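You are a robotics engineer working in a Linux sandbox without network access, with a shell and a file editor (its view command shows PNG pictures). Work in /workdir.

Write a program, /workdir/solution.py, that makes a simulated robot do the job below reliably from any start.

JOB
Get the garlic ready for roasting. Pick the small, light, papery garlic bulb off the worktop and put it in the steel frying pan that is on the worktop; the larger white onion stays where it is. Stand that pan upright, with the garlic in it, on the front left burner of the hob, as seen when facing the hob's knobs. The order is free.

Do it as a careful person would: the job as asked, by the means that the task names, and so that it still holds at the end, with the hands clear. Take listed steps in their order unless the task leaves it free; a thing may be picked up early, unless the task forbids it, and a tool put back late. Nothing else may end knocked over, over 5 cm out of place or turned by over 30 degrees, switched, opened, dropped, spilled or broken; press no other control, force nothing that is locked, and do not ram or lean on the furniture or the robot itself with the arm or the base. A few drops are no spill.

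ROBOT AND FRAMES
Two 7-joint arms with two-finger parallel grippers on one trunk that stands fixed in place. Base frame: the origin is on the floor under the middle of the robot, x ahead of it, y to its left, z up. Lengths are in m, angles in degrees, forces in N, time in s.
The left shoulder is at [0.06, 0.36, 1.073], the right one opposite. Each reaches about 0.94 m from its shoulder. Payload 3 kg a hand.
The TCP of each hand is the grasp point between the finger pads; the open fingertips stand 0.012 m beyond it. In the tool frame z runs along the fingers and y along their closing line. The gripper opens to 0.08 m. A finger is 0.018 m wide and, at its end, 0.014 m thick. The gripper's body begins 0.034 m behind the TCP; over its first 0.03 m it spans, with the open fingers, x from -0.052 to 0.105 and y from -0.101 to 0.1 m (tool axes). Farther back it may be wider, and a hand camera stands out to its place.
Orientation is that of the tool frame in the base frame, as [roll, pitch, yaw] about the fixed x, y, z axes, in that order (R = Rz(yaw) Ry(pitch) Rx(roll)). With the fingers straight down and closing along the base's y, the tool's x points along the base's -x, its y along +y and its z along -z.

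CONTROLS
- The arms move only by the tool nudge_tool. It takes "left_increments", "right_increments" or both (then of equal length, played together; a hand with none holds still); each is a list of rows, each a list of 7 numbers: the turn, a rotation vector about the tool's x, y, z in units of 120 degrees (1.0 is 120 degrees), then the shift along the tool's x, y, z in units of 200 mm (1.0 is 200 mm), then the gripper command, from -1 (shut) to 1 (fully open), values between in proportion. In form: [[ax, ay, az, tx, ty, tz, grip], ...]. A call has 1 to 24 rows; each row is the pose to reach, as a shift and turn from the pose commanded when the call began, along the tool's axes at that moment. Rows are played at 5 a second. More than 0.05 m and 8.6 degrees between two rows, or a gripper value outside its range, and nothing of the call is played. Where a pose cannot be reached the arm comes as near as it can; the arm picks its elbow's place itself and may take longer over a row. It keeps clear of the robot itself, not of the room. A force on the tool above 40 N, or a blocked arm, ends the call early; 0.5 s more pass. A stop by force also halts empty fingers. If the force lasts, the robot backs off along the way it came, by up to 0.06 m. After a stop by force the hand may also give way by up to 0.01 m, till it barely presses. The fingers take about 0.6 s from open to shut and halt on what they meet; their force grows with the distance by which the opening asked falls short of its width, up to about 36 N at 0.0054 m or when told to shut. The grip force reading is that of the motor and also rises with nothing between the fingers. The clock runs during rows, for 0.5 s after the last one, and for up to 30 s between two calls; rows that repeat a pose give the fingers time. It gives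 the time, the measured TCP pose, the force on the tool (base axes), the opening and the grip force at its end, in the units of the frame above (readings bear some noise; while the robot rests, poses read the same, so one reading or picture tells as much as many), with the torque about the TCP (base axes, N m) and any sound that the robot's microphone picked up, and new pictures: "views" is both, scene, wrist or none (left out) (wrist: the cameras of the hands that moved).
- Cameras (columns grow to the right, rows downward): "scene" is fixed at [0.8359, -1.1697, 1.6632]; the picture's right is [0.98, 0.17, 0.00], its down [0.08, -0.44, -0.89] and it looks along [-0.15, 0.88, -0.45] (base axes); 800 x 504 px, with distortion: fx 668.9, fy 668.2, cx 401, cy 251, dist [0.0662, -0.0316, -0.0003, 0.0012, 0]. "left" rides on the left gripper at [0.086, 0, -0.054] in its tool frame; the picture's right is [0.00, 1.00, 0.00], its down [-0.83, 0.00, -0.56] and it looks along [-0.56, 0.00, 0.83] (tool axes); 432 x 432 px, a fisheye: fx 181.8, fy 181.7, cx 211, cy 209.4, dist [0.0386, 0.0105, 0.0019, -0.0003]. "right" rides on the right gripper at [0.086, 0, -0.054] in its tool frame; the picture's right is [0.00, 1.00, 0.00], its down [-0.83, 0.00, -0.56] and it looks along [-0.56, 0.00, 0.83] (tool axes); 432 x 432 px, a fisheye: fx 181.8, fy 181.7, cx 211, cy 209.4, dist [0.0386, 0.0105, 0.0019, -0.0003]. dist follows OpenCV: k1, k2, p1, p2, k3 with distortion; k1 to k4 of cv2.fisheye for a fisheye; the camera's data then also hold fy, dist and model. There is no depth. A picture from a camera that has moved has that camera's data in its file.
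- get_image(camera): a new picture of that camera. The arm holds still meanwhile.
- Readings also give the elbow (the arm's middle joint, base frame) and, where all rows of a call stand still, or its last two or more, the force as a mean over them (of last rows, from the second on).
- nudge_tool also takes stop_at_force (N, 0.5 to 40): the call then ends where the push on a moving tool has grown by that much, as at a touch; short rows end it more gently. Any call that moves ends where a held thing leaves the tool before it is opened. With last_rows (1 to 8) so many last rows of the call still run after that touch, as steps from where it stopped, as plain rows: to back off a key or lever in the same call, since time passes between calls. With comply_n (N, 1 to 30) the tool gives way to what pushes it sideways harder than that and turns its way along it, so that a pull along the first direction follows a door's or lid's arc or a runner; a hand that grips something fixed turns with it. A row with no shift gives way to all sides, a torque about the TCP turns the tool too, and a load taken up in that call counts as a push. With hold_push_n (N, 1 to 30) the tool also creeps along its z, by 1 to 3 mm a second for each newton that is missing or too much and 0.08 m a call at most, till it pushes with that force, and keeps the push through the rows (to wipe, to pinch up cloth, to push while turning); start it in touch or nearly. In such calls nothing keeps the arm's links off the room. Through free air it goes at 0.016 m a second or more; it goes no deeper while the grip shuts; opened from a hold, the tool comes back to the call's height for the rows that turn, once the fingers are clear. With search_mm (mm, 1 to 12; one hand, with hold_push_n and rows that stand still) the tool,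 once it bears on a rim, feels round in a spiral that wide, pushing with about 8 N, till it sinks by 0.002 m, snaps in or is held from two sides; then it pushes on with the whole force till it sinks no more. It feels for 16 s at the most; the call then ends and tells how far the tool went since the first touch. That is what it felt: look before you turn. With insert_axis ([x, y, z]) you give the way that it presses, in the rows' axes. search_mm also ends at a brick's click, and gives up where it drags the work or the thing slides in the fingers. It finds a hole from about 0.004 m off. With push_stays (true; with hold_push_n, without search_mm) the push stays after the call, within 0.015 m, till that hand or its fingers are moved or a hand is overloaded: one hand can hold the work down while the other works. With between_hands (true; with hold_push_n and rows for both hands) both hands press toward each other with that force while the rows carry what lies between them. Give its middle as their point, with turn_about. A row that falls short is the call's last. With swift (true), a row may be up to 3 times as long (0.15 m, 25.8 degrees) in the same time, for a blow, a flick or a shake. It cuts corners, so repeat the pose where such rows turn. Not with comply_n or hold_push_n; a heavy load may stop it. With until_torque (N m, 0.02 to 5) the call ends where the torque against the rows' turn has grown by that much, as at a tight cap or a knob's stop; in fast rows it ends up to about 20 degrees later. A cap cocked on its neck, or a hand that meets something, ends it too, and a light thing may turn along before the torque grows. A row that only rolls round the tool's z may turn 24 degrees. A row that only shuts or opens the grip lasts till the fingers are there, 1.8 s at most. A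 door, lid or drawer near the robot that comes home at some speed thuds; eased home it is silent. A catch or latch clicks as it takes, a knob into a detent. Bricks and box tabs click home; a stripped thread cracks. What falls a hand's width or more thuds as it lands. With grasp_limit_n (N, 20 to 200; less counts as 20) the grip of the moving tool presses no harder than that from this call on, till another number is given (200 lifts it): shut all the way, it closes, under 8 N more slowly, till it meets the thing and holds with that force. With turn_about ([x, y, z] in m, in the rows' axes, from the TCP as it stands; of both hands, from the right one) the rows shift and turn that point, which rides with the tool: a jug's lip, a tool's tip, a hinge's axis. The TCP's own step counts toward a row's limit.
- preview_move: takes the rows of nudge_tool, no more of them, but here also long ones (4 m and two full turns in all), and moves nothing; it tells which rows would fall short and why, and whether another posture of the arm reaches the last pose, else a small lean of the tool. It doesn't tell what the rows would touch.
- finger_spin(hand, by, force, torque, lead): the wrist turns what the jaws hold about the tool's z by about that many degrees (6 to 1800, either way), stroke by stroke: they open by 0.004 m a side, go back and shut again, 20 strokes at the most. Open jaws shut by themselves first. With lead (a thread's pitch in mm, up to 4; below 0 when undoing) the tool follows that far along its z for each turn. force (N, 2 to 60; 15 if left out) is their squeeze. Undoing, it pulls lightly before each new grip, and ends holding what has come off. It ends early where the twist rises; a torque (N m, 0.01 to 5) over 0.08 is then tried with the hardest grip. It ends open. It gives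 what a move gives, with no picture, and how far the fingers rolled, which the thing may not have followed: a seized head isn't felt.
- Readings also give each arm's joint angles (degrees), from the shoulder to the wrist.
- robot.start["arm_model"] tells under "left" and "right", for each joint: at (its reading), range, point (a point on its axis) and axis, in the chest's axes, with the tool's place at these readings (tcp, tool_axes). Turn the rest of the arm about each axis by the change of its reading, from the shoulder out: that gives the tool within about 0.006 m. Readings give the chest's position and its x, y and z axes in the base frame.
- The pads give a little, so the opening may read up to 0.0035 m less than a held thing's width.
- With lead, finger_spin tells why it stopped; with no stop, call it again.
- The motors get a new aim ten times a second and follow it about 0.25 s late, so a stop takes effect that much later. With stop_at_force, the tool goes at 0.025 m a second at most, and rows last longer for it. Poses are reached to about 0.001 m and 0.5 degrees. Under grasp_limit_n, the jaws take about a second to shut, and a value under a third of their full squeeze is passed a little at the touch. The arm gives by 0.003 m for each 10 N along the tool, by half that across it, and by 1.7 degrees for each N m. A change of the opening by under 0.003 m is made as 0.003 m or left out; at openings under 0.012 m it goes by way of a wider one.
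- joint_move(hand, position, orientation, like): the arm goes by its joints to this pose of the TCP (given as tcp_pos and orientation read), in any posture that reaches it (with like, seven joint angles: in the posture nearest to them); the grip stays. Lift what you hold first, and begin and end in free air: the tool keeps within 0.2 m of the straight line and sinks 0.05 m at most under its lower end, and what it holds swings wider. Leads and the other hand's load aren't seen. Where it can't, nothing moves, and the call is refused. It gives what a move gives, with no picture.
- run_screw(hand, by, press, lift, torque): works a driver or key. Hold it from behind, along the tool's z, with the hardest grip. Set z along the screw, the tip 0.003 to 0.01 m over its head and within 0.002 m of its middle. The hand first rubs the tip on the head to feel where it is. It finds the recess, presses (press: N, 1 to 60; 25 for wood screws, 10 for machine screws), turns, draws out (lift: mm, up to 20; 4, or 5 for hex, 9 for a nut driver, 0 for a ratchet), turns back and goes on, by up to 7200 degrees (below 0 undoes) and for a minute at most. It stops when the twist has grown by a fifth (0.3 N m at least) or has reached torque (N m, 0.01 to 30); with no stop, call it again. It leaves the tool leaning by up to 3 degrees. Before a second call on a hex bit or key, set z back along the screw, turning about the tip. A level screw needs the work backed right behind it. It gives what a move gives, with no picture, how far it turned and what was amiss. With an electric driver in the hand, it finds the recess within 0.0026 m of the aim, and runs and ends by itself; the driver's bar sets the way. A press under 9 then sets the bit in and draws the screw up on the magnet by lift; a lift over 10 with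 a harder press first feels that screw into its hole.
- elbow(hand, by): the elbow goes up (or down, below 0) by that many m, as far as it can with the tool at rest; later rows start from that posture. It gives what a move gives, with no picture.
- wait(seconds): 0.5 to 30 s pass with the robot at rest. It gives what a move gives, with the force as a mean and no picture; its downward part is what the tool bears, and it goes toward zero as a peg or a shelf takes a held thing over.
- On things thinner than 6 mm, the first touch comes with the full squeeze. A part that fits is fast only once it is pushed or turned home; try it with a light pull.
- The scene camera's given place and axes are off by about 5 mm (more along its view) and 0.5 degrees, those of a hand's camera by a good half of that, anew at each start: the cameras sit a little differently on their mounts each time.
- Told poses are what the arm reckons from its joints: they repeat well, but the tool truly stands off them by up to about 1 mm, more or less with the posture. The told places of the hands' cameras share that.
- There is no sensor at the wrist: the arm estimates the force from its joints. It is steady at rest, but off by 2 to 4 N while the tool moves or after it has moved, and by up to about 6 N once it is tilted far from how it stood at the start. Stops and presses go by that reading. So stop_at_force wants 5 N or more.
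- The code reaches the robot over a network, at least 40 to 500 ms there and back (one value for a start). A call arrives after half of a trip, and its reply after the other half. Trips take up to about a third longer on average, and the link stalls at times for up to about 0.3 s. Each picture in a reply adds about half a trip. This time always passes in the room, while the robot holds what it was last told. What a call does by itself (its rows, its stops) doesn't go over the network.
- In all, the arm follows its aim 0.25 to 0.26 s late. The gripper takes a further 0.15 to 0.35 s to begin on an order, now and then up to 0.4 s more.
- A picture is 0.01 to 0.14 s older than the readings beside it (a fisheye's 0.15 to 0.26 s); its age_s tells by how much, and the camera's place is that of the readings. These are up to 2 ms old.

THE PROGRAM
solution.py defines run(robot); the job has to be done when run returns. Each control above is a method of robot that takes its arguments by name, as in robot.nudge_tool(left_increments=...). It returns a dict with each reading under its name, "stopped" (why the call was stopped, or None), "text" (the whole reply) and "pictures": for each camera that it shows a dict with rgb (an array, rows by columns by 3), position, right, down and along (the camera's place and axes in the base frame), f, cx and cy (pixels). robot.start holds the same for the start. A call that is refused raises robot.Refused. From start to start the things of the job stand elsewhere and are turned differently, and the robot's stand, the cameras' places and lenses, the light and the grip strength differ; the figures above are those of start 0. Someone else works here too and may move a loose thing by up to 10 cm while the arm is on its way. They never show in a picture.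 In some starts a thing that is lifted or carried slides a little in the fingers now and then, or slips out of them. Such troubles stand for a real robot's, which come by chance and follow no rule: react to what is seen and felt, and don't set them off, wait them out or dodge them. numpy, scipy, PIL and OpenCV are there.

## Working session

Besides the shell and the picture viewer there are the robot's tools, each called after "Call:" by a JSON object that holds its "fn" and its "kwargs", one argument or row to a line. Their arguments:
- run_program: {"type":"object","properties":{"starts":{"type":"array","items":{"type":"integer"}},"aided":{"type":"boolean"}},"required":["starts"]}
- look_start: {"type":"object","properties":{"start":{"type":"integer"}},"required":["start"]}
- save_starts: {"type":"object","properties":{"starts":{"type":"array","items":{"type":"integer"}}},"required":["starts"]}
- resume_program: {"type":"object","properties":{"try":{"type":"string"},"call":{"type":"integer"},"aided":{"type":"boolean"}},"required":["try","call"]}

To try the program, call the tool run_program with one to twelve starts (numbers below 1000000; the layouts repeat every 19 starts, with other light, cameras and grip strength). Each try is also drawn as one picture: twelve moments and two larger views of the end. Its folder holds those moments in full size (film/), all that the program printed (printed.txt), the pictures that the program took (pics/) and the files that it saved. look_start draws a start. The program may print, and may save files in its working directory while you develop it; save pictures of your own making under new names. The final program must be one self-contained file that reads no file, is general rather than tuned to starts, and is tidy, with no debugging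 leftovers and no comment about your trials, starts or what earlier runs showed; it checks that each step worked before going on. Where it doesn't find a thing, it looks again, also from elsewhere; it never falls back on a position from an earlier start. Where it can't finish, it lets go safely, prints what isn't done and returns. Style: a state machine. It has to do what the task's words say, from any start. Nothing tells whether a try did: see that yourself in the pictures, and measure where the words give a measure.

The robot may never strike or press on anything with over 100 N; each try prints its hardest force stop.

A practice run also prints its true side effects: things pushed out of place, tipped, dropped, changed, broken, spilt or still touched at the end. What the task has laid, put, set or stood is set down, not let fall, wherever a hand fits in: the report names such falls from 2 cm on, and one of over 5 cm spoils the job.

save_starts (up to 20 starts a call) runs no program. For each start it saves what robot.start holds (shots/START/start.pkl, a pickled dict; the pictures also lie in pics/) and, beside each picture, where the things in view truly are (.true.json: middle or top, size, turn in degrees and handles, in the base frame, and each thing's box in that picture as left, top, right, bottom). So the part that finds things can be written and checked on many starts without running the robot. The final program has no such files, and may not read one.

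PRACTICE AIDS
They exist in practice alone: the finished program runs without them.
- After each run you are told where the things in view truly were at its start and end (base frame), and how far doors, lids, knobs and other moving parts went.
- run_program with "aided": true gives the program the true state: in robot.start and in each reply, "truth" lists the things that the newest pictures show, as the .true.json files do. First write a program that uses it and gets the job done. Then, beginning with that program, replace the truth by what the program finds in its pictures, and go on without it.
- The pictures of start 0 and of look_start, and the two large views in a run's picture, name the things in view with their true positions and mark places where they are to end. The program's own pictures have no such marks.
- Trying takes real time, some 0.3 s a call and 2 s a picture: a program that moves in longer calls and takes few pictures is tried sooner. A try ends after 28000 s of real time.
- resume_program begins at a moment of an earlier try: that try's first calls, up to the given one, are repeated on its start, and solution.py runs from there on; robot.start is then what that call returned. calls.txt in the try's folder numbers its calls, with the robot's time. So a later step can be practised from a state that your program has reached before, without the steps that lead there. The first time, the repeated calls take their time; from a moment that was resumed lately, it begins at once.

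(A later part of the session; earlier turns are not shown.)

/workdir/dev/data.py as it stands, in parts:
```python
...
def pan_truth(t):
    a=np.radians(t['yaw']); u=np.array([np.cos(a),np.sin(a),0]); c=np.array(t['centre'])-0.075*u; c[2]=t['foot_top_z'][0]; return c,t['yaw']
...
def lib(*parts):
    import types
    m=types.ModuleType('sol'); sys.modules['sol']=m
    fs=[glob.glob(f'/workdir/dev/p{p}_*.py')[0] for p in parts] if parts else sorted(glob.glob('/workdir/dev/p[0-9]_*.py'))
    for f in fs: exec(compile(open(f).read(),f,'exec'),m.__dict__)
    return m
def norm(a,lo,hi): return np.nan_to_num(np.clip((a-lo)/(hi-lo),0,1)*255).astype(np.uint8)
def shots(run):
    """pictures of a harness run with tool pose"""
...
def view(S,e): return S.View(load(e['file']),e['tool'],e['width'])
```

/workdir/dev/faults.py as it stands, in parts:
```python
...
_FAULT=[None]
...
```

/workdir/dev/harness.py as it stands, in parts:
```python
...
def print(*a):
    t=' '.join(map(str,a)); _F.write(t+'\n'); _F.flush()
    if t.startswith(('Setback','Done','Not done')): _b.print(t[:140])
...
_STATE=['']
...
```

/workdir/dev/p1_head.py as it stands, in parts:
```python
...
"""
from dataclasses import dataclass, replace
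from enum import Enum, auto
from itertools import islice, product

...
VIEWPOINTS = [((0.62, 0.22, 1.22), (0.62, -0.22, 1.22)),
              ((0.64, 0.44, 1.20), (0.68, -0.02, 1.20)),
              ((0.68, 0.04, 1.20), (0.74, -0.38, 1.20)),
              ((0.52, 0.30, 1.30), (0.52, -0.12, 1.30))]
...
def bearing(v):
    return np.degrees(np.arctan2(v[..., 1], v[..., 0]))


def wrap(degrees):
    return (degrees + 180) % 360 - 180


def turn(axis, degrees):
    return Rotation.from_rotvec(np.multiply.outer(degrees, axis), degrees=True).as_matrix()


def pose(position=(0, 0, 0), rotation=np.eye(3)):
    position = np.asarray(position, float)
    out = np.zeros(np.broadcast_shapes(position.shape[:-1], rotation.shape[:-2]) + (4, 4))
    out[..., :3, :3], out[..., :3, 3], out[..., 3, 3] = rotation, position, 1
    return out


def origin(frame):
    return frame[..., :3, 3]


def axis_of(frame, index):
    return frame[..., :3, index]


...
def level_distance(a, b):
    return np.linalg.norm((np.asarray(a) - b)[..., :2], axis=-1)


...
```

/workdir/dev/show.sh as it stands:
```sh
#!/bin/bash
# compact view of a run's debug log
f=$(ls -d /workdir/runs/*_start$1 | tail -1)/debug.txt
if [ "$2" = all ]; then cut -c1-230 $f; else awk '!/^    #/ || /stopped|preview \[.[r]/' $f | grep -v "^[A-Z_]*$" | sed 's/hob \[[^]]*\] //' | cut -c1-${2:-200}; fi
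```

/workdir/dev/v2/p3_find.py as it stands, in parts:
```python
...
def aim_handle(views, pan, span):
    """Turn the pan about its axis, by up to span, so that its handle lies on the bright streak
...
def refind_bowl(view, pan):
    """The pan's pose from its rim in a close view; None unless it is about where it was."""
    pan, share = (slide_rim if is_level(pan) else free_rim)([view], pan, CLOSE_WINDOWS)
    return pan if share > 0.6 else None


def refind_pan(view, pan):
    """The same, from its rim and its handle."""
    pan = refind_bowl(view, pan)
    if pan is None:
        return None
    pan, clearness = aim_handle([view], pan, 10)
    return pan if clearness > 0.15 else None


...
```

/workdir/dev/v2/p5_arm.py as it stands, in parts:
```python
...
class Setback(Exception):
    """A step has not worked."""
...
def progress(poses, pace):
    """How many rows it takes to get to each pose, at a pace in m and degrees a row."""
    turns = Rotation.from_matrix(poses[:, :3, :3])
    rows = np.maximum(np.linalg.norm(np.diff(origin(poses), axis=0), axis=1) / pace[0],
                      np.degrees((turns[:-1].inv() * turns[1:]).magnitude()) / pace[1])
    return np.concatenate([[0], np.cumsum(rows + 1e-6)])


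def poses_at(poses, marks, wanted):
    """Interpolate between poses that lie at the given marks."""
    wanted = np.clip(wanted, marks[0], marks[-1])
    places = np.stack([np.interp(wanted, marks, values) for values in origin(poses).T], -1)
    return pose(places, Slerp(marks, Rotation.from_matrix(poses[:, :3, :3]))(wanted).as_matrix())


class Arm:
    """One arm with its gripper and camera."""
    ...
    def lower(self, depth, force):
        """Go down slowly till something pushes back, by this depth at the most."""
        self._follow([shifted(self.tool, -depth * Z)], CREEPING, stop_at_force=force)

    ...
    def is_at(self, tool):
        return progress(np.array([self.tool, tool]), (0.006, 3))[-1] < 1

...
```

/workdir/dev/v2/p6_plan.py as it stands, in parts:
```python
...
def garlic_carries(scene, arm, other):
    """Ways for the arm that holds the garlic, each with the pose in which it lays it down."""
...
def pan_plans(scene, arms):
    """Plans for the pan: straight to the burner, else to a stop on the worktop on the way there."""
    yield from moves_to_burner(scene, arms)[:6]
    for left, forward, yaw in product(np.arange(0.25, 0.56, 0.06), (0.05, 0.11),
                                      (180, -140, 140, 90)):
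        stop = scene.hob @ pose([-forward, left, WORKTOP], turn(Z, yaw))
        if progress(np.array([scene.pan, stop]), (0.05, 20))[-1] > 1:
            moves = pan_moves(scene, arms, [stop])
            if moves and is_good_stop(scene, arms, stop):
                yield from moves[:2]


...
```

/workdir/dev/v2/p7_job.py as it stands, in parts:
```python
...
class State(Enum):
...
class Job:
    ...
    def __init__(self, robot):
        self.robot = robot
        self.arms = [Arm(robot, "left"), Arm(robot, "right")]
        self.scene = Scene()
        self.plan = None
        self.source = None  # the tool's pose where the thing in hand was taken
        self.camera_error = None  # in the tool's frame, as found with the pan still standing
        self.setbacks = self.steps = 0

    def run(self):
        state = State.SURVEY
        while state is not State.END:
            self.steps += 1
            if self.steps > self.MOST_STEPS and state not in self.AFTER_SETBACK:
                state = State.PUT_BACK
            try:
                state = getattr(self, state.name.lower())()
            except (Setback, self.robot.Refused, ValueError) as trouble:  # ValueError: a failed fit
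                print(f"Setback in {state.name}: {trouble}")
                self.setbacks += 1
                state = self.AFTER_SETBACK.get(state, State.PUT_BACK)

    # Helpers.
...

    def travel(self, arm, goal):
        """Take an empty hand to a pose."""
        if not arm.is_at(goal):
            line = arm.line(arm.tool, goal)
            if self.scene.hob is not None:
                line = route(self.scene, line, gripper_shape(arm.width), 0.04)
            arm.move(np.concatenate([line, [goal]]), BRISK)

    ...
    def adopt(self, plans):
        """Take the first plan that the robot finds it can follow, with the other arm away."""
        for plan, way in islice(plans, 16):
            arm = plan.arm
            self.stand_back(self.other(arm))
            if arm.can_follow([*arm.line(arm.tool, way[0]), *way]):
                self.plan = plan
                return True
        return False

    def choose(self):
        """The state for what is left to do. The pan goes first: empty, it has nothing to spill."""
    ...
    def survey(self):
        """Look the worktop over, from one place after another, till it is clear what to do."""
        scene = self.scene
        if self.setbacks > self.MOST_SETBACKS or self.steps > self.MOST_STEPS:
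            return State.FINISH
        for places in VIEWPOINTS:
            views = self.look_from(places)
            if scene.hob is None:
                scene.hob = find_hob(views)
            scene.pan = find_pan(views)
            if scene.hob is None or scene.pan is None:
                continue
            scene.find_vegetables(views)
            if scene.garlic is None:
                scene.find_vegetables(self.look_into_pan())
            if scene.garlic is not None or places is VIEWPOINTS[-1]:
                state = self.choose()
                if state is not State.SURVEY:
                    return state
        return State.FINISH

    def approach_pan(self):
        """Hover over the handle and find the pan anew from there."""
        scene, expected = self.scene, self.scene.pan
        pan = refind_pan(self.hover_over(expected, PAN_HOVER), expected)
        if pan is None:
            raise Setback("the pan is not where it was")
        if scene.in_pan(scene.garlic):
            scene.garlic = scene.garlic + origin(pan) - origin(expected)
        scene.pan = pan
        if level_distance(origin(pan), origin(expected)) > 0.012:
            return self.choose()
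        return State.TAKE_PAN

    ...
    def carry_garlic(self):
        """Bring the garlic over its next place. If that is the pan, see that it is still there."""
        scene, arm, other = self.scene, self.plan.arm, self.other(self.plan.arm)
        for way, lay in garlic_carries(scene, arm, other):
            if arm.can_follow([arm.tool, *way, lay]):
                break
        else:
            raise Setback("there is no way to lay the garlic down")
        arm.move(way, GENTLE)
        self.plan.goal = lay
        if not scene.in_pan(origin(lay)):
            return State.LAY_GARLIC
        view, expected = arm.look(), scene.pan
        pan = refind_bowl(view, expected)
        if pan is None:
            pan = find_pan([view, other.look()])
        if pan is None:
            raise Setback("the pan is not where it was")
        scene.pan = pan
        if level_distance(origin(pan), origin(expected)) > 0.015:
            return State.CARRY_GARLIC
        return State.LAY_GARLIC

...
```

```bash
cd /workdir/dev; python3 - <<'EOF'
s=open('p7_job.py').read()
def rep(a,b):
    global s
    assert s.count(a)==1,a
    s=s.replace(a,b)
rep('''        self.setbacks = self.steps = 0
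''','''        self.setbacks = self.steps = 0
        self.failures = Counter()  # for each state: its setbacks since it last worked
''')
rep('''                state = getattr(self, state.name.lower())()
''','''                following = getattr(self, state.name.lower())()
                self.failures[state] = 0
''')
rep('''                state = self.AFTER_SETBACK.get(state, State.PUT_BACK)
''','''                self.failures[state] += 1
                following = self.AFTER_SETBACK.get(state, State.PUT_BACK)
            state = following
''')
rep('''    def travel(self, arm, goal):''','''    def in_turn(self, choices):
        """Choices, the best first. While a step fails again and again, others come first."""
        choices = iter(choices)
        passed_over = list(islice(choices, max([1, *self.failures.values()]) - 1))
        return chain(choices, passed_over)

    def travel(self, arm, goal):''')
rep('islice(plans, 16)','islice(self.in_turn(plans), 16)')
rep('''        for places in VIEWPOINTS:
''','''        viewpoints = list(self.in_turn(VIEWPOINTS))
        for places in viewpoints:
''')
rep('places is VIEWPOINTS[-1]','places is viewpoints[-1]')
rep('for way, lay in garlic_carries(scene, arm, other):','for way, lay in self.in_turn(garlic_carries(scene, arm, other)):')
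rep('''        if level_distance(origin(pan), origin(expected)) > 0.012:
            return self.choose()
        return State.TAKE_PAN''','''        return State.TAKE_PAN if is_near(pan, expected, (0.012, 8)) else self.choose()''')
open('p7_job.py','w').write(s)
s=open('p5_arm.py').read()
rep('''def poses_at(poses, marks, wanted):''','''def is_near(a, b, limits):
    """Whether two poses differ by less than so many m and degrees."""
    return progress(np.array([a, b]), limits)[-1] < 1


def poses_at(poses, marks, wanted):''')
rep('return progress(np.array([self.tool, tool]), (0.006, 3))[-1] < 1','return is_near(self.tool, tool, (0.006, 3))')
open('p5_arm.py','w').write(s)
s=open('p6_plan.py').read()
rep('if progress(np.array([scene.pan, stop]), (0.05, 20))[-1] > 1:','if not is_near(scene.pan, stop, (0.05, 20)):')
open('p6_plan.py','w').write(s)
s=open('p3_find.py').read()
rep('aim_handle([view], pan, 10)','aim_handle([view], pan, 40)')
open('p3_find.py','w').write(s)
s=open('p1_head.py').read()
rep('from dataclasses import','from collections import Counter\nfrom dataclasses import')
rep('import islice, product','import chain, islice, product')
open('p1_head.py','w').write(s)
EOF
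cat > t_span.py <<'EOF'
from data import *
S=lib()
rows=[]
for d in sorted(glob.glob('/workdir/runs/01[0-5]_start*')):
    for e in shots(os.path.basename(d)):
        t=e['T'].get('steel frying pan')
        if not t or e['state']!='approach_pan' or t['tilt']>0: continue
        c,yaw=pan_truth(t)
        if np.linalg.norm(np.array(e['position'])-c)>0.3: continue
        v=view(S,e); pan=S.refind_bowl(v,S.pose(c,S.turn(S.Z,yaw)))
        if pan is None: print('nobowl',d); continue
        for off in(-25,0,25):
            p,cl=S.aim_handle([v],pan@S.pose(rotation=S.turn(S.Z,off)),40)
            rows.append((S.wrap(S.bearing(S.axis_of(p,0))-yaw),cl))
            if abs(rows[-1][0])>4: print(d,e['n'],off,rows[-1])
r=np.array(rows); print(len(r),abs(r[:,0]).max(),r[:,1].min())
EOF
python3 t_span.py; cat faults.py; cat build.sh
```

```text
204 1.0000000000000284 0.5146124453403463

# ---- fault injection (development only): FAULTS[layout key] = (kind, value)
_JOB=[None]
def _layout(robot):
    g=[t for t in robot.start['truth'] if t['name']=='garlic'][0]['centre']
    G=[(0.693,0.426),(0.772,0.377),(0.757,0.297),(0.717,0.313),(0.82,0.282),(0.739,0.481),(0.713,0.3),(0.689,0.32),(0.761,0.255),(0.761,0.265),(0.69,0.197),(0.744,0.252),(0.739,0.117),(0.67,0.137),(0.781,0.448),(0.753,0.113),(0.746,0.425),(0.734,0.318),(0.731,0.216)]
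    return int(np.argmin(np.linalg.norm(np.array(G)-g[:2],axis=1)))
_play0=Arm._play
_FAULT=[None]
def _play(self,poses,**o):
    f=_FAULT[0]; job=_JOB[0]
    if f and f[0] in('pan','garlic') and _STATE[0]=='carry_'+f[0] and self is job.plan.arm:
        if f[0]=='pan': d=level_distance(origin(poses@np.linalg.inv(job.plan.grip)),origin(job.scene.hob))
        else: d=level_distance(origin(poses),origin(job.scene.pan))
        k=np.nonzero(d<f[1])[0]
        if len(k):
            _FAULT[0]=None; _play0(self,poses[:k[0]+1],**o)
            _b.print('FAULT drop',f,'at',round(d[k[0]],3))
            self.opening=0.07; _play0(self,np.array([self.tool]*4)); self.opening=0; _play0(self,np.array([self.tool]*4))
            return 'injected: the held thing left the tool'
    return _play0(self,poses,**o)
Arm._play=_play
_choose0=Job.choose
def _choose(self):
    f=_FAULT[0]
    if f and f[0]=='shift garlic': _FAULT[0]=None; self.scene.garlic=self.scene.garlic+[*f[1],0]; _b.print('FAULT',f)
    if f and f[0]=='shift pan': _FAULT[0]=None; self.scene.pan=shifted(self.scene.pan,np.array([*f[1],0])); _b.print('FAULT',f)
    if f and f[0]=='shift pan late' and self.scene.in_pan(self.scene.garlic):
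        _FAULT[0]=None; self.scene.pan=shifted(self.scene.pan,np.array([*f[1],0])); self.scene.garlic=self.scene.garlic+[*f[1],0]; _b.print('FAULT',f)
    return _choose0(self)
Job.choose=_choose
_tp0=Job.take_pan
def _tp(self):
    f=_FAULT[0]
    if f and f[0]=='shift pan last':
        _FAULT[0]=None; self.scene.pan=shifted(self.scene.pan,np.array([*f[1],0])); _b.print('FAULT',f)
    return _tp0(self)
Job.take_pan=_tp
_pp0=pan_plans
def pan_plans(scene,arms):
    f=_FAULT[0]
    if f and f[0]=='pull':
        _FAULT[0]=(f[0],f[1]-1) if f[1]>1 else None; _b.print('FAULT',f); return iter([])
    return _pp0(scene,arms)
_bg0=braced_grip
def braced_grip(roll,rise):
    f=_FAULT[0]
    return _bg0(40*np.sign(roll+0.1) if f and f[0]=='roll' else roll,rise)
def run(robot):
    _FAULT[0]=FAULTS.get(_layout(robot)); _JOB[0]=Job(_Spy(robot)); _JOB[0].run()
#!/bin/bash
cd /workdir/dev
if [ "$1" = dev ]; then cat p[0-9]_*.py harness.py > ../solution.py
elif [ "$1" = fault ]; then cat p[0-9]_*.py harness.py faults.py > ../solution.py; echo "FAULTS={$2}" >> ../solution.py
else cat p[0-9]_*.py > ../solution.py; fi
python3 -m py_compile ../solution.py && wc -l ../solution.py
```

```bash
cd /workdir/dev; python3 - <<'EOF'
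s=open('faults.py').read()
s=s.replace('def run(robot):','''def _blind(state):
    f=_FAULT[0]
    if f and f[0]=='blind' and f[1]==state and _STATE[0]==state:
        _FAULT[0]=(f[0],f[1],f[2]-1) if f[2]>1 else None
        raise Setback('injected blindness')
_look0=Arm.look
def _look(self):
    v=_look0(self); _blind(_STATE[0]); return v
Arm.look=_look
def run(robot):''')
open('faults.py','w').write(s)
EOF
./build.sh fault "18:('blind','carry_garlic',4),13:('blind','approach_pan',4),14:('blind','take_pan',4),11:('blind','take_garlic',4),4:('blind','carry_pan',3),0:('blind','approach_garlic',4)"
```

```text
1404 ../solution.py
```

Call:
{"fn": "run_program", "kwargs": {
  "starts": [208,13,14,11,4,0],
  "aided": true
}}

```text
start 208: the program ran to its end; ended at 402 s after 153 calls; force stops 0; side effects: none; picture: runs/017_start208/film.png
truly, at the start (base frame, m): garlic middle [0.731, 0.216, 0.959], turned 1.0 degrees; steel frying pan middle [0.704, 0.012, 0.996], turned 180.0 degrees; front left burner top [0.825, -0.26, 0.99], turned 180.0 degrees; front left burner knob middle [0.68, -0.31, 0.96], turned to 0.0 degrees (shut 0.0, open 160.0)
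truly, at the end (base frame, m): garlic middle [0.818, -0.268, 1.016], turned -35.0 degrees; steel frying pan middle [0.748, -0.263, 1.045], turned -179.0 degrees; front left burner top [0.825, -0.26, 0.99], turned 180.0 degrees; back left burner knob middle [0.68, -0.395, 0.96], turned to 0.0 degrees (shut 0.0, open 160.0); middle burner knob middle [0.68, -0.48, 0.96], turned to 0.0 degrees (shut 0.0, open 160.0); front left burner knob middle [0.68, -0.31, 0.96], turned to 0.0 degrees (shut 0.0, open 160.0); front right burner knob middle [0.68, -0.565, 0.96], turned to 0.0 degrees (shut 0.0, open 160.0); back right burner knob middle [0.68, -0.65, 0.96], turned to 0.0 degrees (shut 0.0, open 160.0); onion middle [0.79, 0.462, 0.97], turned 180.0 degrees
truly, parts that move: front left burner knob turns from 0 (shut) to 160 (open) degrees: 0 at the start, 0 to 0 on the way, 0 at the end; back left burner knob turns from 0 (shut) to 160 (open) degrees: 0 at the start, 0 to 0 on the way, 0 at the end; middle burner knob turns from 0 (shut) to 160 (open) degrees: 0 at the start, 0 to 0 on the way, 0 at the end; front right burner knob turns from 0 (shut) to 160 (open) degrees: 0 at the start, 0 to 0 on the way, 0 at the end; oven temperature knob turns from 0 (shut) to 210 (open) degrees: 0 at the start, 0 to 0 on the way, 0 at the end; oven timer knob turns from 0 (shut) to 240 (open) degrees: 0 at the start, 0 to 0 on the way, 0 at the end; back right burner knob turns from 0 (shut) to 160 (open) degrees: 0 at the start, 0 to 0 on the way, 0 at the end
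Setback in CARRY_GARLIC: injected blindness
Setback in CARRY_GARLIC: injected blindness
Setback in CARRY_GARLIC: injected blindness
Setback in CARRY_GARLIC: injected blindness
Done: the pan stands on the front left burner with the garlic in it.

start 13: the program ran to its end; ended at 187 s after 91 calls; force stops 0; side effects: none; picture: runs/017_start13/film.png
truly, at the start (base frame, m): garlic middle [0.67, 0.137, 0.959], turned -140.0 degrees; steel frying pan middle [0.687, -0.094, 0.996], turned -21.0 degrees; front left burner top [0.775, -0.36, 0.99], turned 180.0 degrees; front left burner knob middle [0.63, -0.41, 0.96], turned to 0.0 degrees (shut 0.0, open 160.0); back left burner knob middle [0.63, -0.495, 0.96], turned to 0.0 degrees (shut 0.0, open 160.0)
truly, at the end (base frame, m): garlic middle [0.776, -0.357, 1.016], turned 172.0 degrees; steel frying pan middle [0.778, -0.435, 1.045], turned -90.0 degrees; front left burner top [0.775, -0.36, 0.99], turned 180.0 degrees; front left burner knob middle [0.63, -0.41, 0.96], turned to 0.0 degrees (shut 0.0, open 160.0); back left burner knob middle [0.63, -0.495, 0.96], turned to 0.0 degrees (shut 0.0, open 160.0); middle burner knob middle [0.63, -0.58, 0.96], turned to 0.0 degrees (shut 0.0, open 160.0); onion middle [0.74, 0.359, 0.97], turned 180.0 degrees; front right burner knob middle [0.63, -0.665, 0.96], turned to 0.0 degrees (shut 0.0, open 160.0)
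truly, parts that move: front left burner knob turns from 0 (shut) to 160 (open) degrees: 0 at the start, 0 to 0 on the way, 0 at the end; back left burner knob turns from 0 (shut) to 160 (open) degrees: 0 at the start, 0 to 0 on the way, 0 at the end; middle burner knob turns from 0 (shut) to 160 (open) degrees: 0 at the start, 0 to 0 on the way, 0 at the end; blender rotor turns from 0 (shut) to 360 (open) degrees: -0 at the start, -0 to -0 on the way, -0 at the end; front right burner knob turns from 0 (shut) to 160 (open) degrees: 0 at the start, 0 to 0 on the way, 0 at the end; back right burner knob turns from 0 (shut) to 160 (open) degrees: 0 at the start, 0 to 0 on the way, 0 at the end; oven temperature knob turns from 0 (shut) to 210 (open) degrees: 0 at the start, 0 to 0 on the way, 0 at the end; oven timer knob turns from 0 (shut) to 240 (open) degrees: 0 at the start, 0 to 0 on the way, 0 at the end
Setback in APPROACH_PAN: injected blindness
Setback in APPROACH_PAN: injected blindness
Setback in APPROACH_PAN: injected blindness
Setback in APPROACH_PAN: injected blindness
Done: the pan stands on the front left burner with the garlic in it.

start 14: the program ran to its end; ended at 383 s after 167 calls; force stops 0; side effects: none; picture: runs/017_start14/film.png
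truly, at the start (base frame, m): garlic middle [0.781, 0.448, 0.959], turned 38.0 degrees; steel frying pan middle [0.738, 0.095, 0.996], turned -107.0 degrees; front left burner top [0.875, -0.31, 0.99], turned -180.0 degrees
truly, at the end (base frame, m): garlic middle [0.866, -0.314, 1.016], turned 158.0 degrees; steel frying pan middle [0.787, -0.31, 1.045], turned 179.0 degrees; front left burner top [0.875, -0.31, 0.99], turned 180.0 degrees; back left burner knob middle [0.73, -0.445, 0.96], turned to 0.0 degrees (shut 0.0, open 160.0); front left burner knob middle [0.73, -0.36, 0.96], turned to 0.0 degrees (shut 0.0, open 160.0); middle burner knob middle [0.73, -0.53, 0.96], turned to 0.0 degrees (shut 0.0, open 160.0); front right burner knob middle [0.73, -0.615, 0.96], turned to 0.0 degrees (shut 0.0, open 160.0)
truly, parts that move: front left burner knob turns from 0 (shut) to 160 (open) degrees: 0 at the start, 0 to 0 on the way, 0 at the end; back left burner knob turns from 0 (shut) to 160 (open) degrees: 0 at the start, 0 to 0 on the way, 0 at the end; middle burner knob turns from 0 (shut) to 160 (open) degrees: 0 at the start, 0 to 0 on the way, 0 at the end; front right burner knob turns from 0 (shut) to 160 (open) degrees: 0 at the start, 0 to 0 on the way, 0 at the end; back right burner knob turns from 0 (shut) to 160 (open) degrees: 0 at the start, 0 to 0 on the way, 0 at the end; oven temperature knob turns from 0 (shut) to 210 (open) degrees: 0 at the start, 0 to 0 on the way, 0 at the end; oven timer knob turns from 0 (shut) to 240 (open) degrees: 0 at the start, 0 to 0 on the way, 0 at the end
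Setback in TAKE_PAN: injected blindness
Setback in TAKE_PAN: injected blindness
Setback in TAKE_PAN: injected blindness
Setback in TAKE_PAN: injected blindness
Done: the pan stands on the front left burner with the garlic in it.

start 11: the program ran to its end; ended at 222 s after 117 calls; force stops 0; side effects: none; picture: runs/017_start11/film.png
truly, at the start (base frame, m): garlic middle [0.744, 0.252, 0.959], turned 66.0 degrees; steel frying pan middle [0.704, -0.003, 0.996], turned 180.0 degrees; front left burner top [0.825, -0.26, 0.99], turned -180.0 degrees; front left burner knob middle [0.68, -0.31, 0.96], turned to 0.0 degrees (shut 0.0, open 160.0)
truly, at the end (base frame, m): garlic middle [0.821, -0.255, 1.016], turned 69.0 degrees; steel frying pan middle [0.747, -0.256, 1.045], turned -180.0 degrees; front left burner top [0.825, -0.26, 0.99], turned 180.0 degrees; back left burner knob middle [0.68, -0.395, 0.96], turned to 0.0 degrees (shut 0.0, open 160.0); middle burner knob middle [0.68, -0.48, 0.96], turned to 0.0 degrees (shut 0.0, open 160.0); front left burner knob middle [0.68, -0.31, 0.96], turned to 0.0 degrees (shut 0.0, open 160.0); front right burner knob middle [0.68, -0.565, 0.96], turned to 0.0 degrees (shut 0.0, open 160.0); back right burner knob middle [0.68, -0.65, 0.96], turned to 0.0 degrees (shut 0.0, open 160.0); onion middle [0.79, 0.447, 0.97], turned -180.0 degrees
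truly, parts that move: front left burner knob turns from 0 (shut) to 160 (open) degrees: 0 at the start, 0 to 0 on the way, 0 at the end; back left burner knob turns from 0 (shut) to 160 (open) degrees: 0 at the start, 0 to 0 on the way, 0 at the end; middle burner knob turns from 0 (shut) to 160 (open) degrees: 0 at the start, 0 to 0 on the way, 0 at the end; front right burner knob turns from 0 (shut) to 160 (open) degrees: 0 at the start, 0 to 0 on the way, 0 at the end; oven temperature knob turns from 0 (shut) to 210 (open) degrees: 0 at the start, 0 to 0 on the way, 0 at the end; oven timer knob turns from 0 (shut) to 240 (open) degrees: 0 at the start, 0 to 0 on the way, 0 at the end; back right burner knob turns from 0 (shut) to 160 (open) degrees: 0 at the start, 0 to 0 on the way, 0 at the end; blender rotor turns from 0 (shut) to 360 (open) degrees: -0 at the start, -0 to -0 on the way, -0 at the end
Setback in TAKE_GARLIC: injected blindness
Setback in TAKE_GARLIC: injected blindness
Setback in TAKE_GARLIC: injected blindness
Setback in TAKE_GARLIC: injected blindness
Done: the pan stands on the front left burner with the garlic in it.

start 4: the program ran to its end; ended at 259 s after 125 calls; force stops 0; side effects: none; picture: runs/017_start4/film.png
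truly, at the start (base frame, m): garlic middle [0.82, 0.282, 0.959], turned -61.0 degrees; steel frying pan middle [0.794, 0.039, 0.996], turned 119.0 degrees; front left burner top [0.875, -0.31, 0.99], turned 180.0 degrees
truly, at the end (base frame, m): garlic middle [0.859, -0.313, 1.016], turned -108.0 degrees; steel frying pan middle [0.87, -0.234, 1.045], turned 88.0 degrees; front left burner top [0.875, -0.31, 0.99], turned 180.0 degrees; back left burner knob middle [0.73, -0.445, 0.96], turned to 0.0 degrees (shut 0.0, open 160.0); front left burner knob middle [0.73, -0.36, 0.96], turned to 0.0 degrees (shut 0.0, open 160.0); middle burner knob middle [0.73, -0.53, 0.96], turned to 0.0 degrees (shut 0.0, open 160.0); front right burner knob middle [0.73, -0.615, 0.96], turned to 0.0 degrees (shut 0.0, open 160.0)
truly, parts that move: front left burner knob turns from 0 (shut) to 160 (open) degrees: 0 at the start, 0 to 0 on the way, 0 at the end; back left burner knob turns from 0 (shut) to 160 (open) degrees: 0 at the start, 0 to 0 on the way, 0 at the end; middle burner knob turns from 0 (shut) to 160 (open) degrees: 0 at the start, 0 to 0 on the way, 0 at the end; front right burner knob turns from 0 (shut) to 160 (open) degrees: 0 at the start, 0 to 0 on the way, 0 at the end; back right burner knob turns from 0 (shut) to 160 (open) degrees: 0 at the start, 0 to 0 on the way, 0 at the end; oven temperature knob turns from 0 (shut) to 210 (open) degrees: 0 at the start, 0 to 0 on the way, 0 at the end; oven timer knob turns from 0 (shut) to 240 (open) degrees: 0 at the start, 0 to 0 on the way, 0 at the end
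Setback in CARRY_PAN: injected blindness
Setback in CARRY_PAN: injected blindness
Setback in CARRY_PAN: injected blindness
Done: the pan stands on the front left burner with the garlic in it.

start 0: the program ran to its end; ended at 342 s after 148 calls; force stops 0; side effects: none; picture: runs/017_start0/film.png
truly, at the start (base frame, m): garlic middle [0.693, 0.426, 0.959], turned 142.0 degrees; steel frying pan middle [0.685, 0.066, 0.996], turned -134.0 degrees; front left burner top [0.775, -0.36, 0.99], turned -180.0 degrees
truly, at the end (base frame, m): garlic middle [0.767, -0.349, 1.016], turned 66.0 degrees; steel frying pan middle [0.691, -0.353, 1.045], turned 180.0 degrees; front left burner top [0.775, -0.36, 0.99], turned 180.0 degrees; front left burner knob middle [0.63, -0.41, 0.96], turned to 0.0 degrees (shut 0.0, open 160.0); back left burner knob middle [0.63, -0.495, 0.96], turned to 0.0 degrees (shut 0.0, open 160.0); middle burner knob middle [0.63, -0.58, 0.96], turned to 0.0 degrees (shut 0.0, open 160.0); onion middle [0.74, 0.517, 0.97], turned -180.0 degrees; front right burner knob middle [0.63, -0.665, 0.96], turned to 0.0 degrees (shut 0.0, open 160.0)
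truly, parts that move: front left burner knob turns from 0 (shut) to 160 (open) degrees: 0 at the start, 0 to 0 on the way, 0 at the end; back left burner knob turns from 0 (shut) to 160 (open) degrees: 0 at the start, 0 to 0 on the way, 0 at the end; middle burner knob turns from 0 (shut) to 160 (open) degrees: 0 at the start, 0 to 0 on the way, 0 at the end; front right burner knob turns from 0 (shut) to 160 (open) degrees: 0 at the start, 0 to 0 on the way, 0 at the end; oven temperature knob turns from 0 (shut) to 210 (open) degrees: 0 at the start, 0 to 0 on the way, 0 at the end; back right burner knob turns from 0 (shut) to 160 (open) degrees: 0 at the start, 0 to 0 on the way, 0 at the end; blender rotor turns from 0 (shut) to 360 (open) degrees: -0 at the start, -0 to -0 on the way, -0 at the end
Setback in CARRY_PAN: stopped in row 8 (right hand): the held thing left the tool; the commanded pose is now the measured one
Setback in APPROACH_GARLIC: injected blindness
Setback in APPROACH_GARLIC: injected blindness
Setback in APPROACH_GARLIC: injected blindness
Setback in APPROACH_GARLIC: injected blindness
Done: the pan stands on the front left burner with the garlic in it.
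```

```bash
cd /workdir/dev; for s in 208 13 14 11 4 0; do echo "== $s"; ./show.sh $s | grep -E "= survey" | cut -c12-120; done
```

```text
== 208
 pan ([0.78, 0.011, 0.94], 178, 0.0) garlic [0.729, 0.218, 0.959] onion [0.788, 0.464, 0.97]
 pan ([0.826, -0.266, 0.99], -180, 0.0) garlic [0.728, 0.218, 0.959] onion [0.788, 0.463, 0.97]
 pan ([0.826, -0.267, 0.99], -180, 0.0) garlic [0.726, 0.22, 0.959] onion [0.787, 0.463, 0.97]
 pan ([0.827, -0.266, 0.99], -176, 0.0) garlic [0.727, 0.221, 0.959] onion [0.791, 0.464, 0.97]
 pan ([0.826, -0.267, 0.99], 179, 0.0) garlic [0.725, 0.222, 0.959] onion [0.789, 0.465, 0.97]
 pan ([0.824, -0.267, 0.99], -178, 0.0) garlic [0.721, 0.223, 0.959] onion [0.785, 0.462, 0.97]
 pan ([0.826, -0.267, 0.99], -180, 0.0) garlic [0.822, -0.276, 1.016] onion [0.787, 0.462, 0.97]
== 13
 pan ([0.618, -0.066, 0.94], -21, 0.0) garlic [0.667, 0.136, 0.959] onion [0.735, 0.353, 0.97]
 pan ([0.618, -0.067, 0.94], -21, 0.0) garlic [0.667, 0.136, 0.959] onion [0.735, 0.353, 0.97]
 pan ([0.618, -0.069, 0.94], -21, 0.0) garlic [0.67, 0.138, 0.959] onion [0.737, 0.357, 0.97]
 pan ([0.615, -0.069, 0.94], -20, 0.0) garlic [0.667, 0.134, 0.959] onion [0.737, 0.351, 0.97]
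 pan ([0.617, -0.068, 0.94], -21, 0.0) garlic [0.666, 0.136, 0.959] onion [0.737, 0.355, 0.97]
 pan ([0.783, -0.36, 0.99], -91, 0.0) garlic [0.668, 0.136, 0.959] onion [0.735, 0.353, 0.97]
 pan ([0.782, -0.36, 0.99], -90, 0.0) garlic [0.779, -0.36, 1.016] onion [0.735, 0.353, 0.97]
== 14
 pan ([0.757, 0.164, 0.94], -106, 0.0) garlic [0.778, 0.441, 0.959] onion [0.833, 0.521, 0.97]
 pan ([0.756, 0.164, 0.94], -106, 0.0) garlic [0.777, 0.441, 0.959] onion [0.833, 0.52, 0.97]
 pan ([0.756, 0.164, 0.94], -106, 0.0) garlic [0.778, 0.443, 0.959] onion [0.833, 0.525, 0.97]
 pan ([0.753, 0.164, 0.94], -106, 0.0) garlic [0.777, 0.442, 0.959] onion [0.836, 0.525, 0.97]
 pan ([0.753, 0.164, 0.94], -107, 0.0) garlic [0.776, 0.442, 0.959] onion [0.831, 0.522, 0.97]
 pan ([0.81, -0.066, 0.94], -139, 0.0) garlic [0.778, 0.441, 0.959] onion [0.832, 0.52, 0.97]
 pan ([0.859, -0.312, 0.99], 180, 0.0) garlic [0.778, 0.442, 0.959] onion [0.833, 0.52, 0.97]
 pan ([0.859, -0.312, 0.99], 180, 0.0) garlic [0.745, -0.015, 0.959] onion [0.832, 0.52, 0.97]
 pan ([0.858, -0.312, 0.99], 180, 0.0) garlic [0.86, -0.315, 1.016] onion [0.833, 0.521, 0.97]
== 11
 pan ([0.779, -0.004, 0.94], 180, 0.0) garlic [0.741, 0.25, 0.959] onion [0.785, 0.446, 0.97]
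 pan ([0.822, -0.254, 0.99], -180, 0.0) garlic [0.741, 0.252, 0.959] onion [0.785, 0.447, 0.97]
 pan ([0.821, -0.255, 0.99], -180, 0.0) garlic [0.741, 0.251, 0.959] onion [0.785, 0.447, 0.97]
 pan ([0.822, -0.254, 0.99], -178, 0.0) garlic [0.741, 0.25, 0.959] onion [0.784, 0.446, 0.97]
 pan ([0.822, -0.255, 0.99], 180, 0.0) garlic [0.741, 0.253, 0.959] onion [0.787, 0.448, 0.97]
 pan ([0.819, -0.253, 0.99], -180, 0.0) garlic [0.74, 0.25, 0.959] onion [0.783, 0.446, 0.97]
 pan ([0.821, -0.254, 0.99], -180, 0.0) garlic [0.698, -0.0, 0.959] onion [0.785, 0.446, 0.97]
 pan ([0.821, -0.255, 0.99], -180, 0.0) garlic [0.822, -0.254, 1.016] onion [0.786, 0.447, 0.97]
== 4
 pan ([0.829, -0.028, 0.94], 119, 0.0) garlic [0.817, 0.28, 0.959] onion [0.837, 0.447, 0.97]
 pan ([0.831, -0.028, 0.94], 119, 0.0) garlic [0.817, 0.279, 0.959] onion [0.836, 0.446, 0.97]
 pan ([0.835, -0.027, 0.94], 120, 0.0) garlic [0.818, 0.282, 0.959] onion [0.837, 0.45, 0.97]
 pan ([0.84, -0.026, 0.94], 120, 0.0) garlic [0.817, 0.277, 0.959] onion [0.838, 0.444, 0.97]
 pan ([0.865, -0.31, 0.99], 88, 0.0) garlic [0.817, 0.279, 0.959] onion [0.836, 0.446, 0.97]
 pan ([0.866, -0.31, 0.99], 89, 0.0) garlic [0.752, -0.011, 0.959] onion [0.836, 0.447, 0.97]
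 pan ([0.866, -0.31, 0.99], 88, 0.0) garlic [0.856, -0.315, 1.016] onion [0.837, 0.447, 0.97]
== 0
 pan ([0.736, 0.118, 0.94], -134, 0.0) garlic [0.697, 0.421, 0.959] onion [0.742, 0.506, 0.97]
 pan ([0.737, 0.046, 0.94], -140, 0.0) garlic [0.696, 0.421, 0.959] onion [0.741, 0.505, 0.97]
 pan ([0.765, -0.351, 0.99], 180, 0.0) garlic [0.696, 0.421, 0.959] onion [0.741, 0.505, 0.97]
 pan ([0.765, -0.351, 0.99], 180, 0.0) garlic [0.696, 0.42, 0.959] onion [0.741, 0.505, 0.97]
 pan ([0.765, -0.349, 0.99], 180, 0.0) garlic [0.693, 0.421, 0.959] onion [0.739, 0.508, 0.97]
 pan ([0.765, -0.35, 0.99], 180, 0.0) garlic [0.693, 0.421, 0.959] onion [0.74, 0.508, 0.97]
 pan ([0.765, -0.349, 0.99], 180, 0.0) garlic [0.694, 0.421, 0.959] onion [0.739, 0.508, 0.97]
 pan ([0.766, -0.351, 0.99], 180, 0.0) garlic [0.656, -0.015, 0.959] onion [0.74, 0.505, 0.97]
 pan ([0.765, -0.351, 0.99], 180, 0.0) garlic [0.765, -0.346, 1.016] onion [0.74, 0.505, 0.97]
```

```bash
cd /workdir/dev; ./build.sh; awk 'length>100' ../solution.py; python3 -m pyflakes ../solution.py 2>&1 | head; grep -n -i -E "truth|open\(|start [0-9]|trial run|debug" ../solution.py; sed -n '/^    def run(self)/,/^    def travel/p' ../solution.py
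```

```text
1293 ../solution.py
python3.13: No module named pyflakes
    def run(self):
        state = State.SURVEY
        while state is not State.END:
            self.steps += 1
            if self.steps > self.MOST_STEPS and state not in self.AFTER_SETBACK:
                state = State.PUT_BACK
            try:
                following = getattr(self, state.name.lower())()
                self.failures[state] = 0
            except (Setback, self.robot.Refused, ValueError) as trouble:  # ValueError: a failed fit
                print(f"Setback in {state.name}: {trouble}")
                self.setbacks += 1
                self.failures[state] += 1
                following = self.AFTER_SETBACK.get(state, State.PUT_BACK)
            state = following

    # Helpers.

    def other(self, arm):
        return self.arms[arm is self.arms[0]]

    def in_turn(self, choices):
        """Choices, the best first. While a step fails again and again, others come first."""
        choices = iter(choices)
        passed_over = list(islice(choices, max([1, *self.failures.values()]) - 1))
        return chain(choices, passed_over)

    def travel(self, arm, goal):
```

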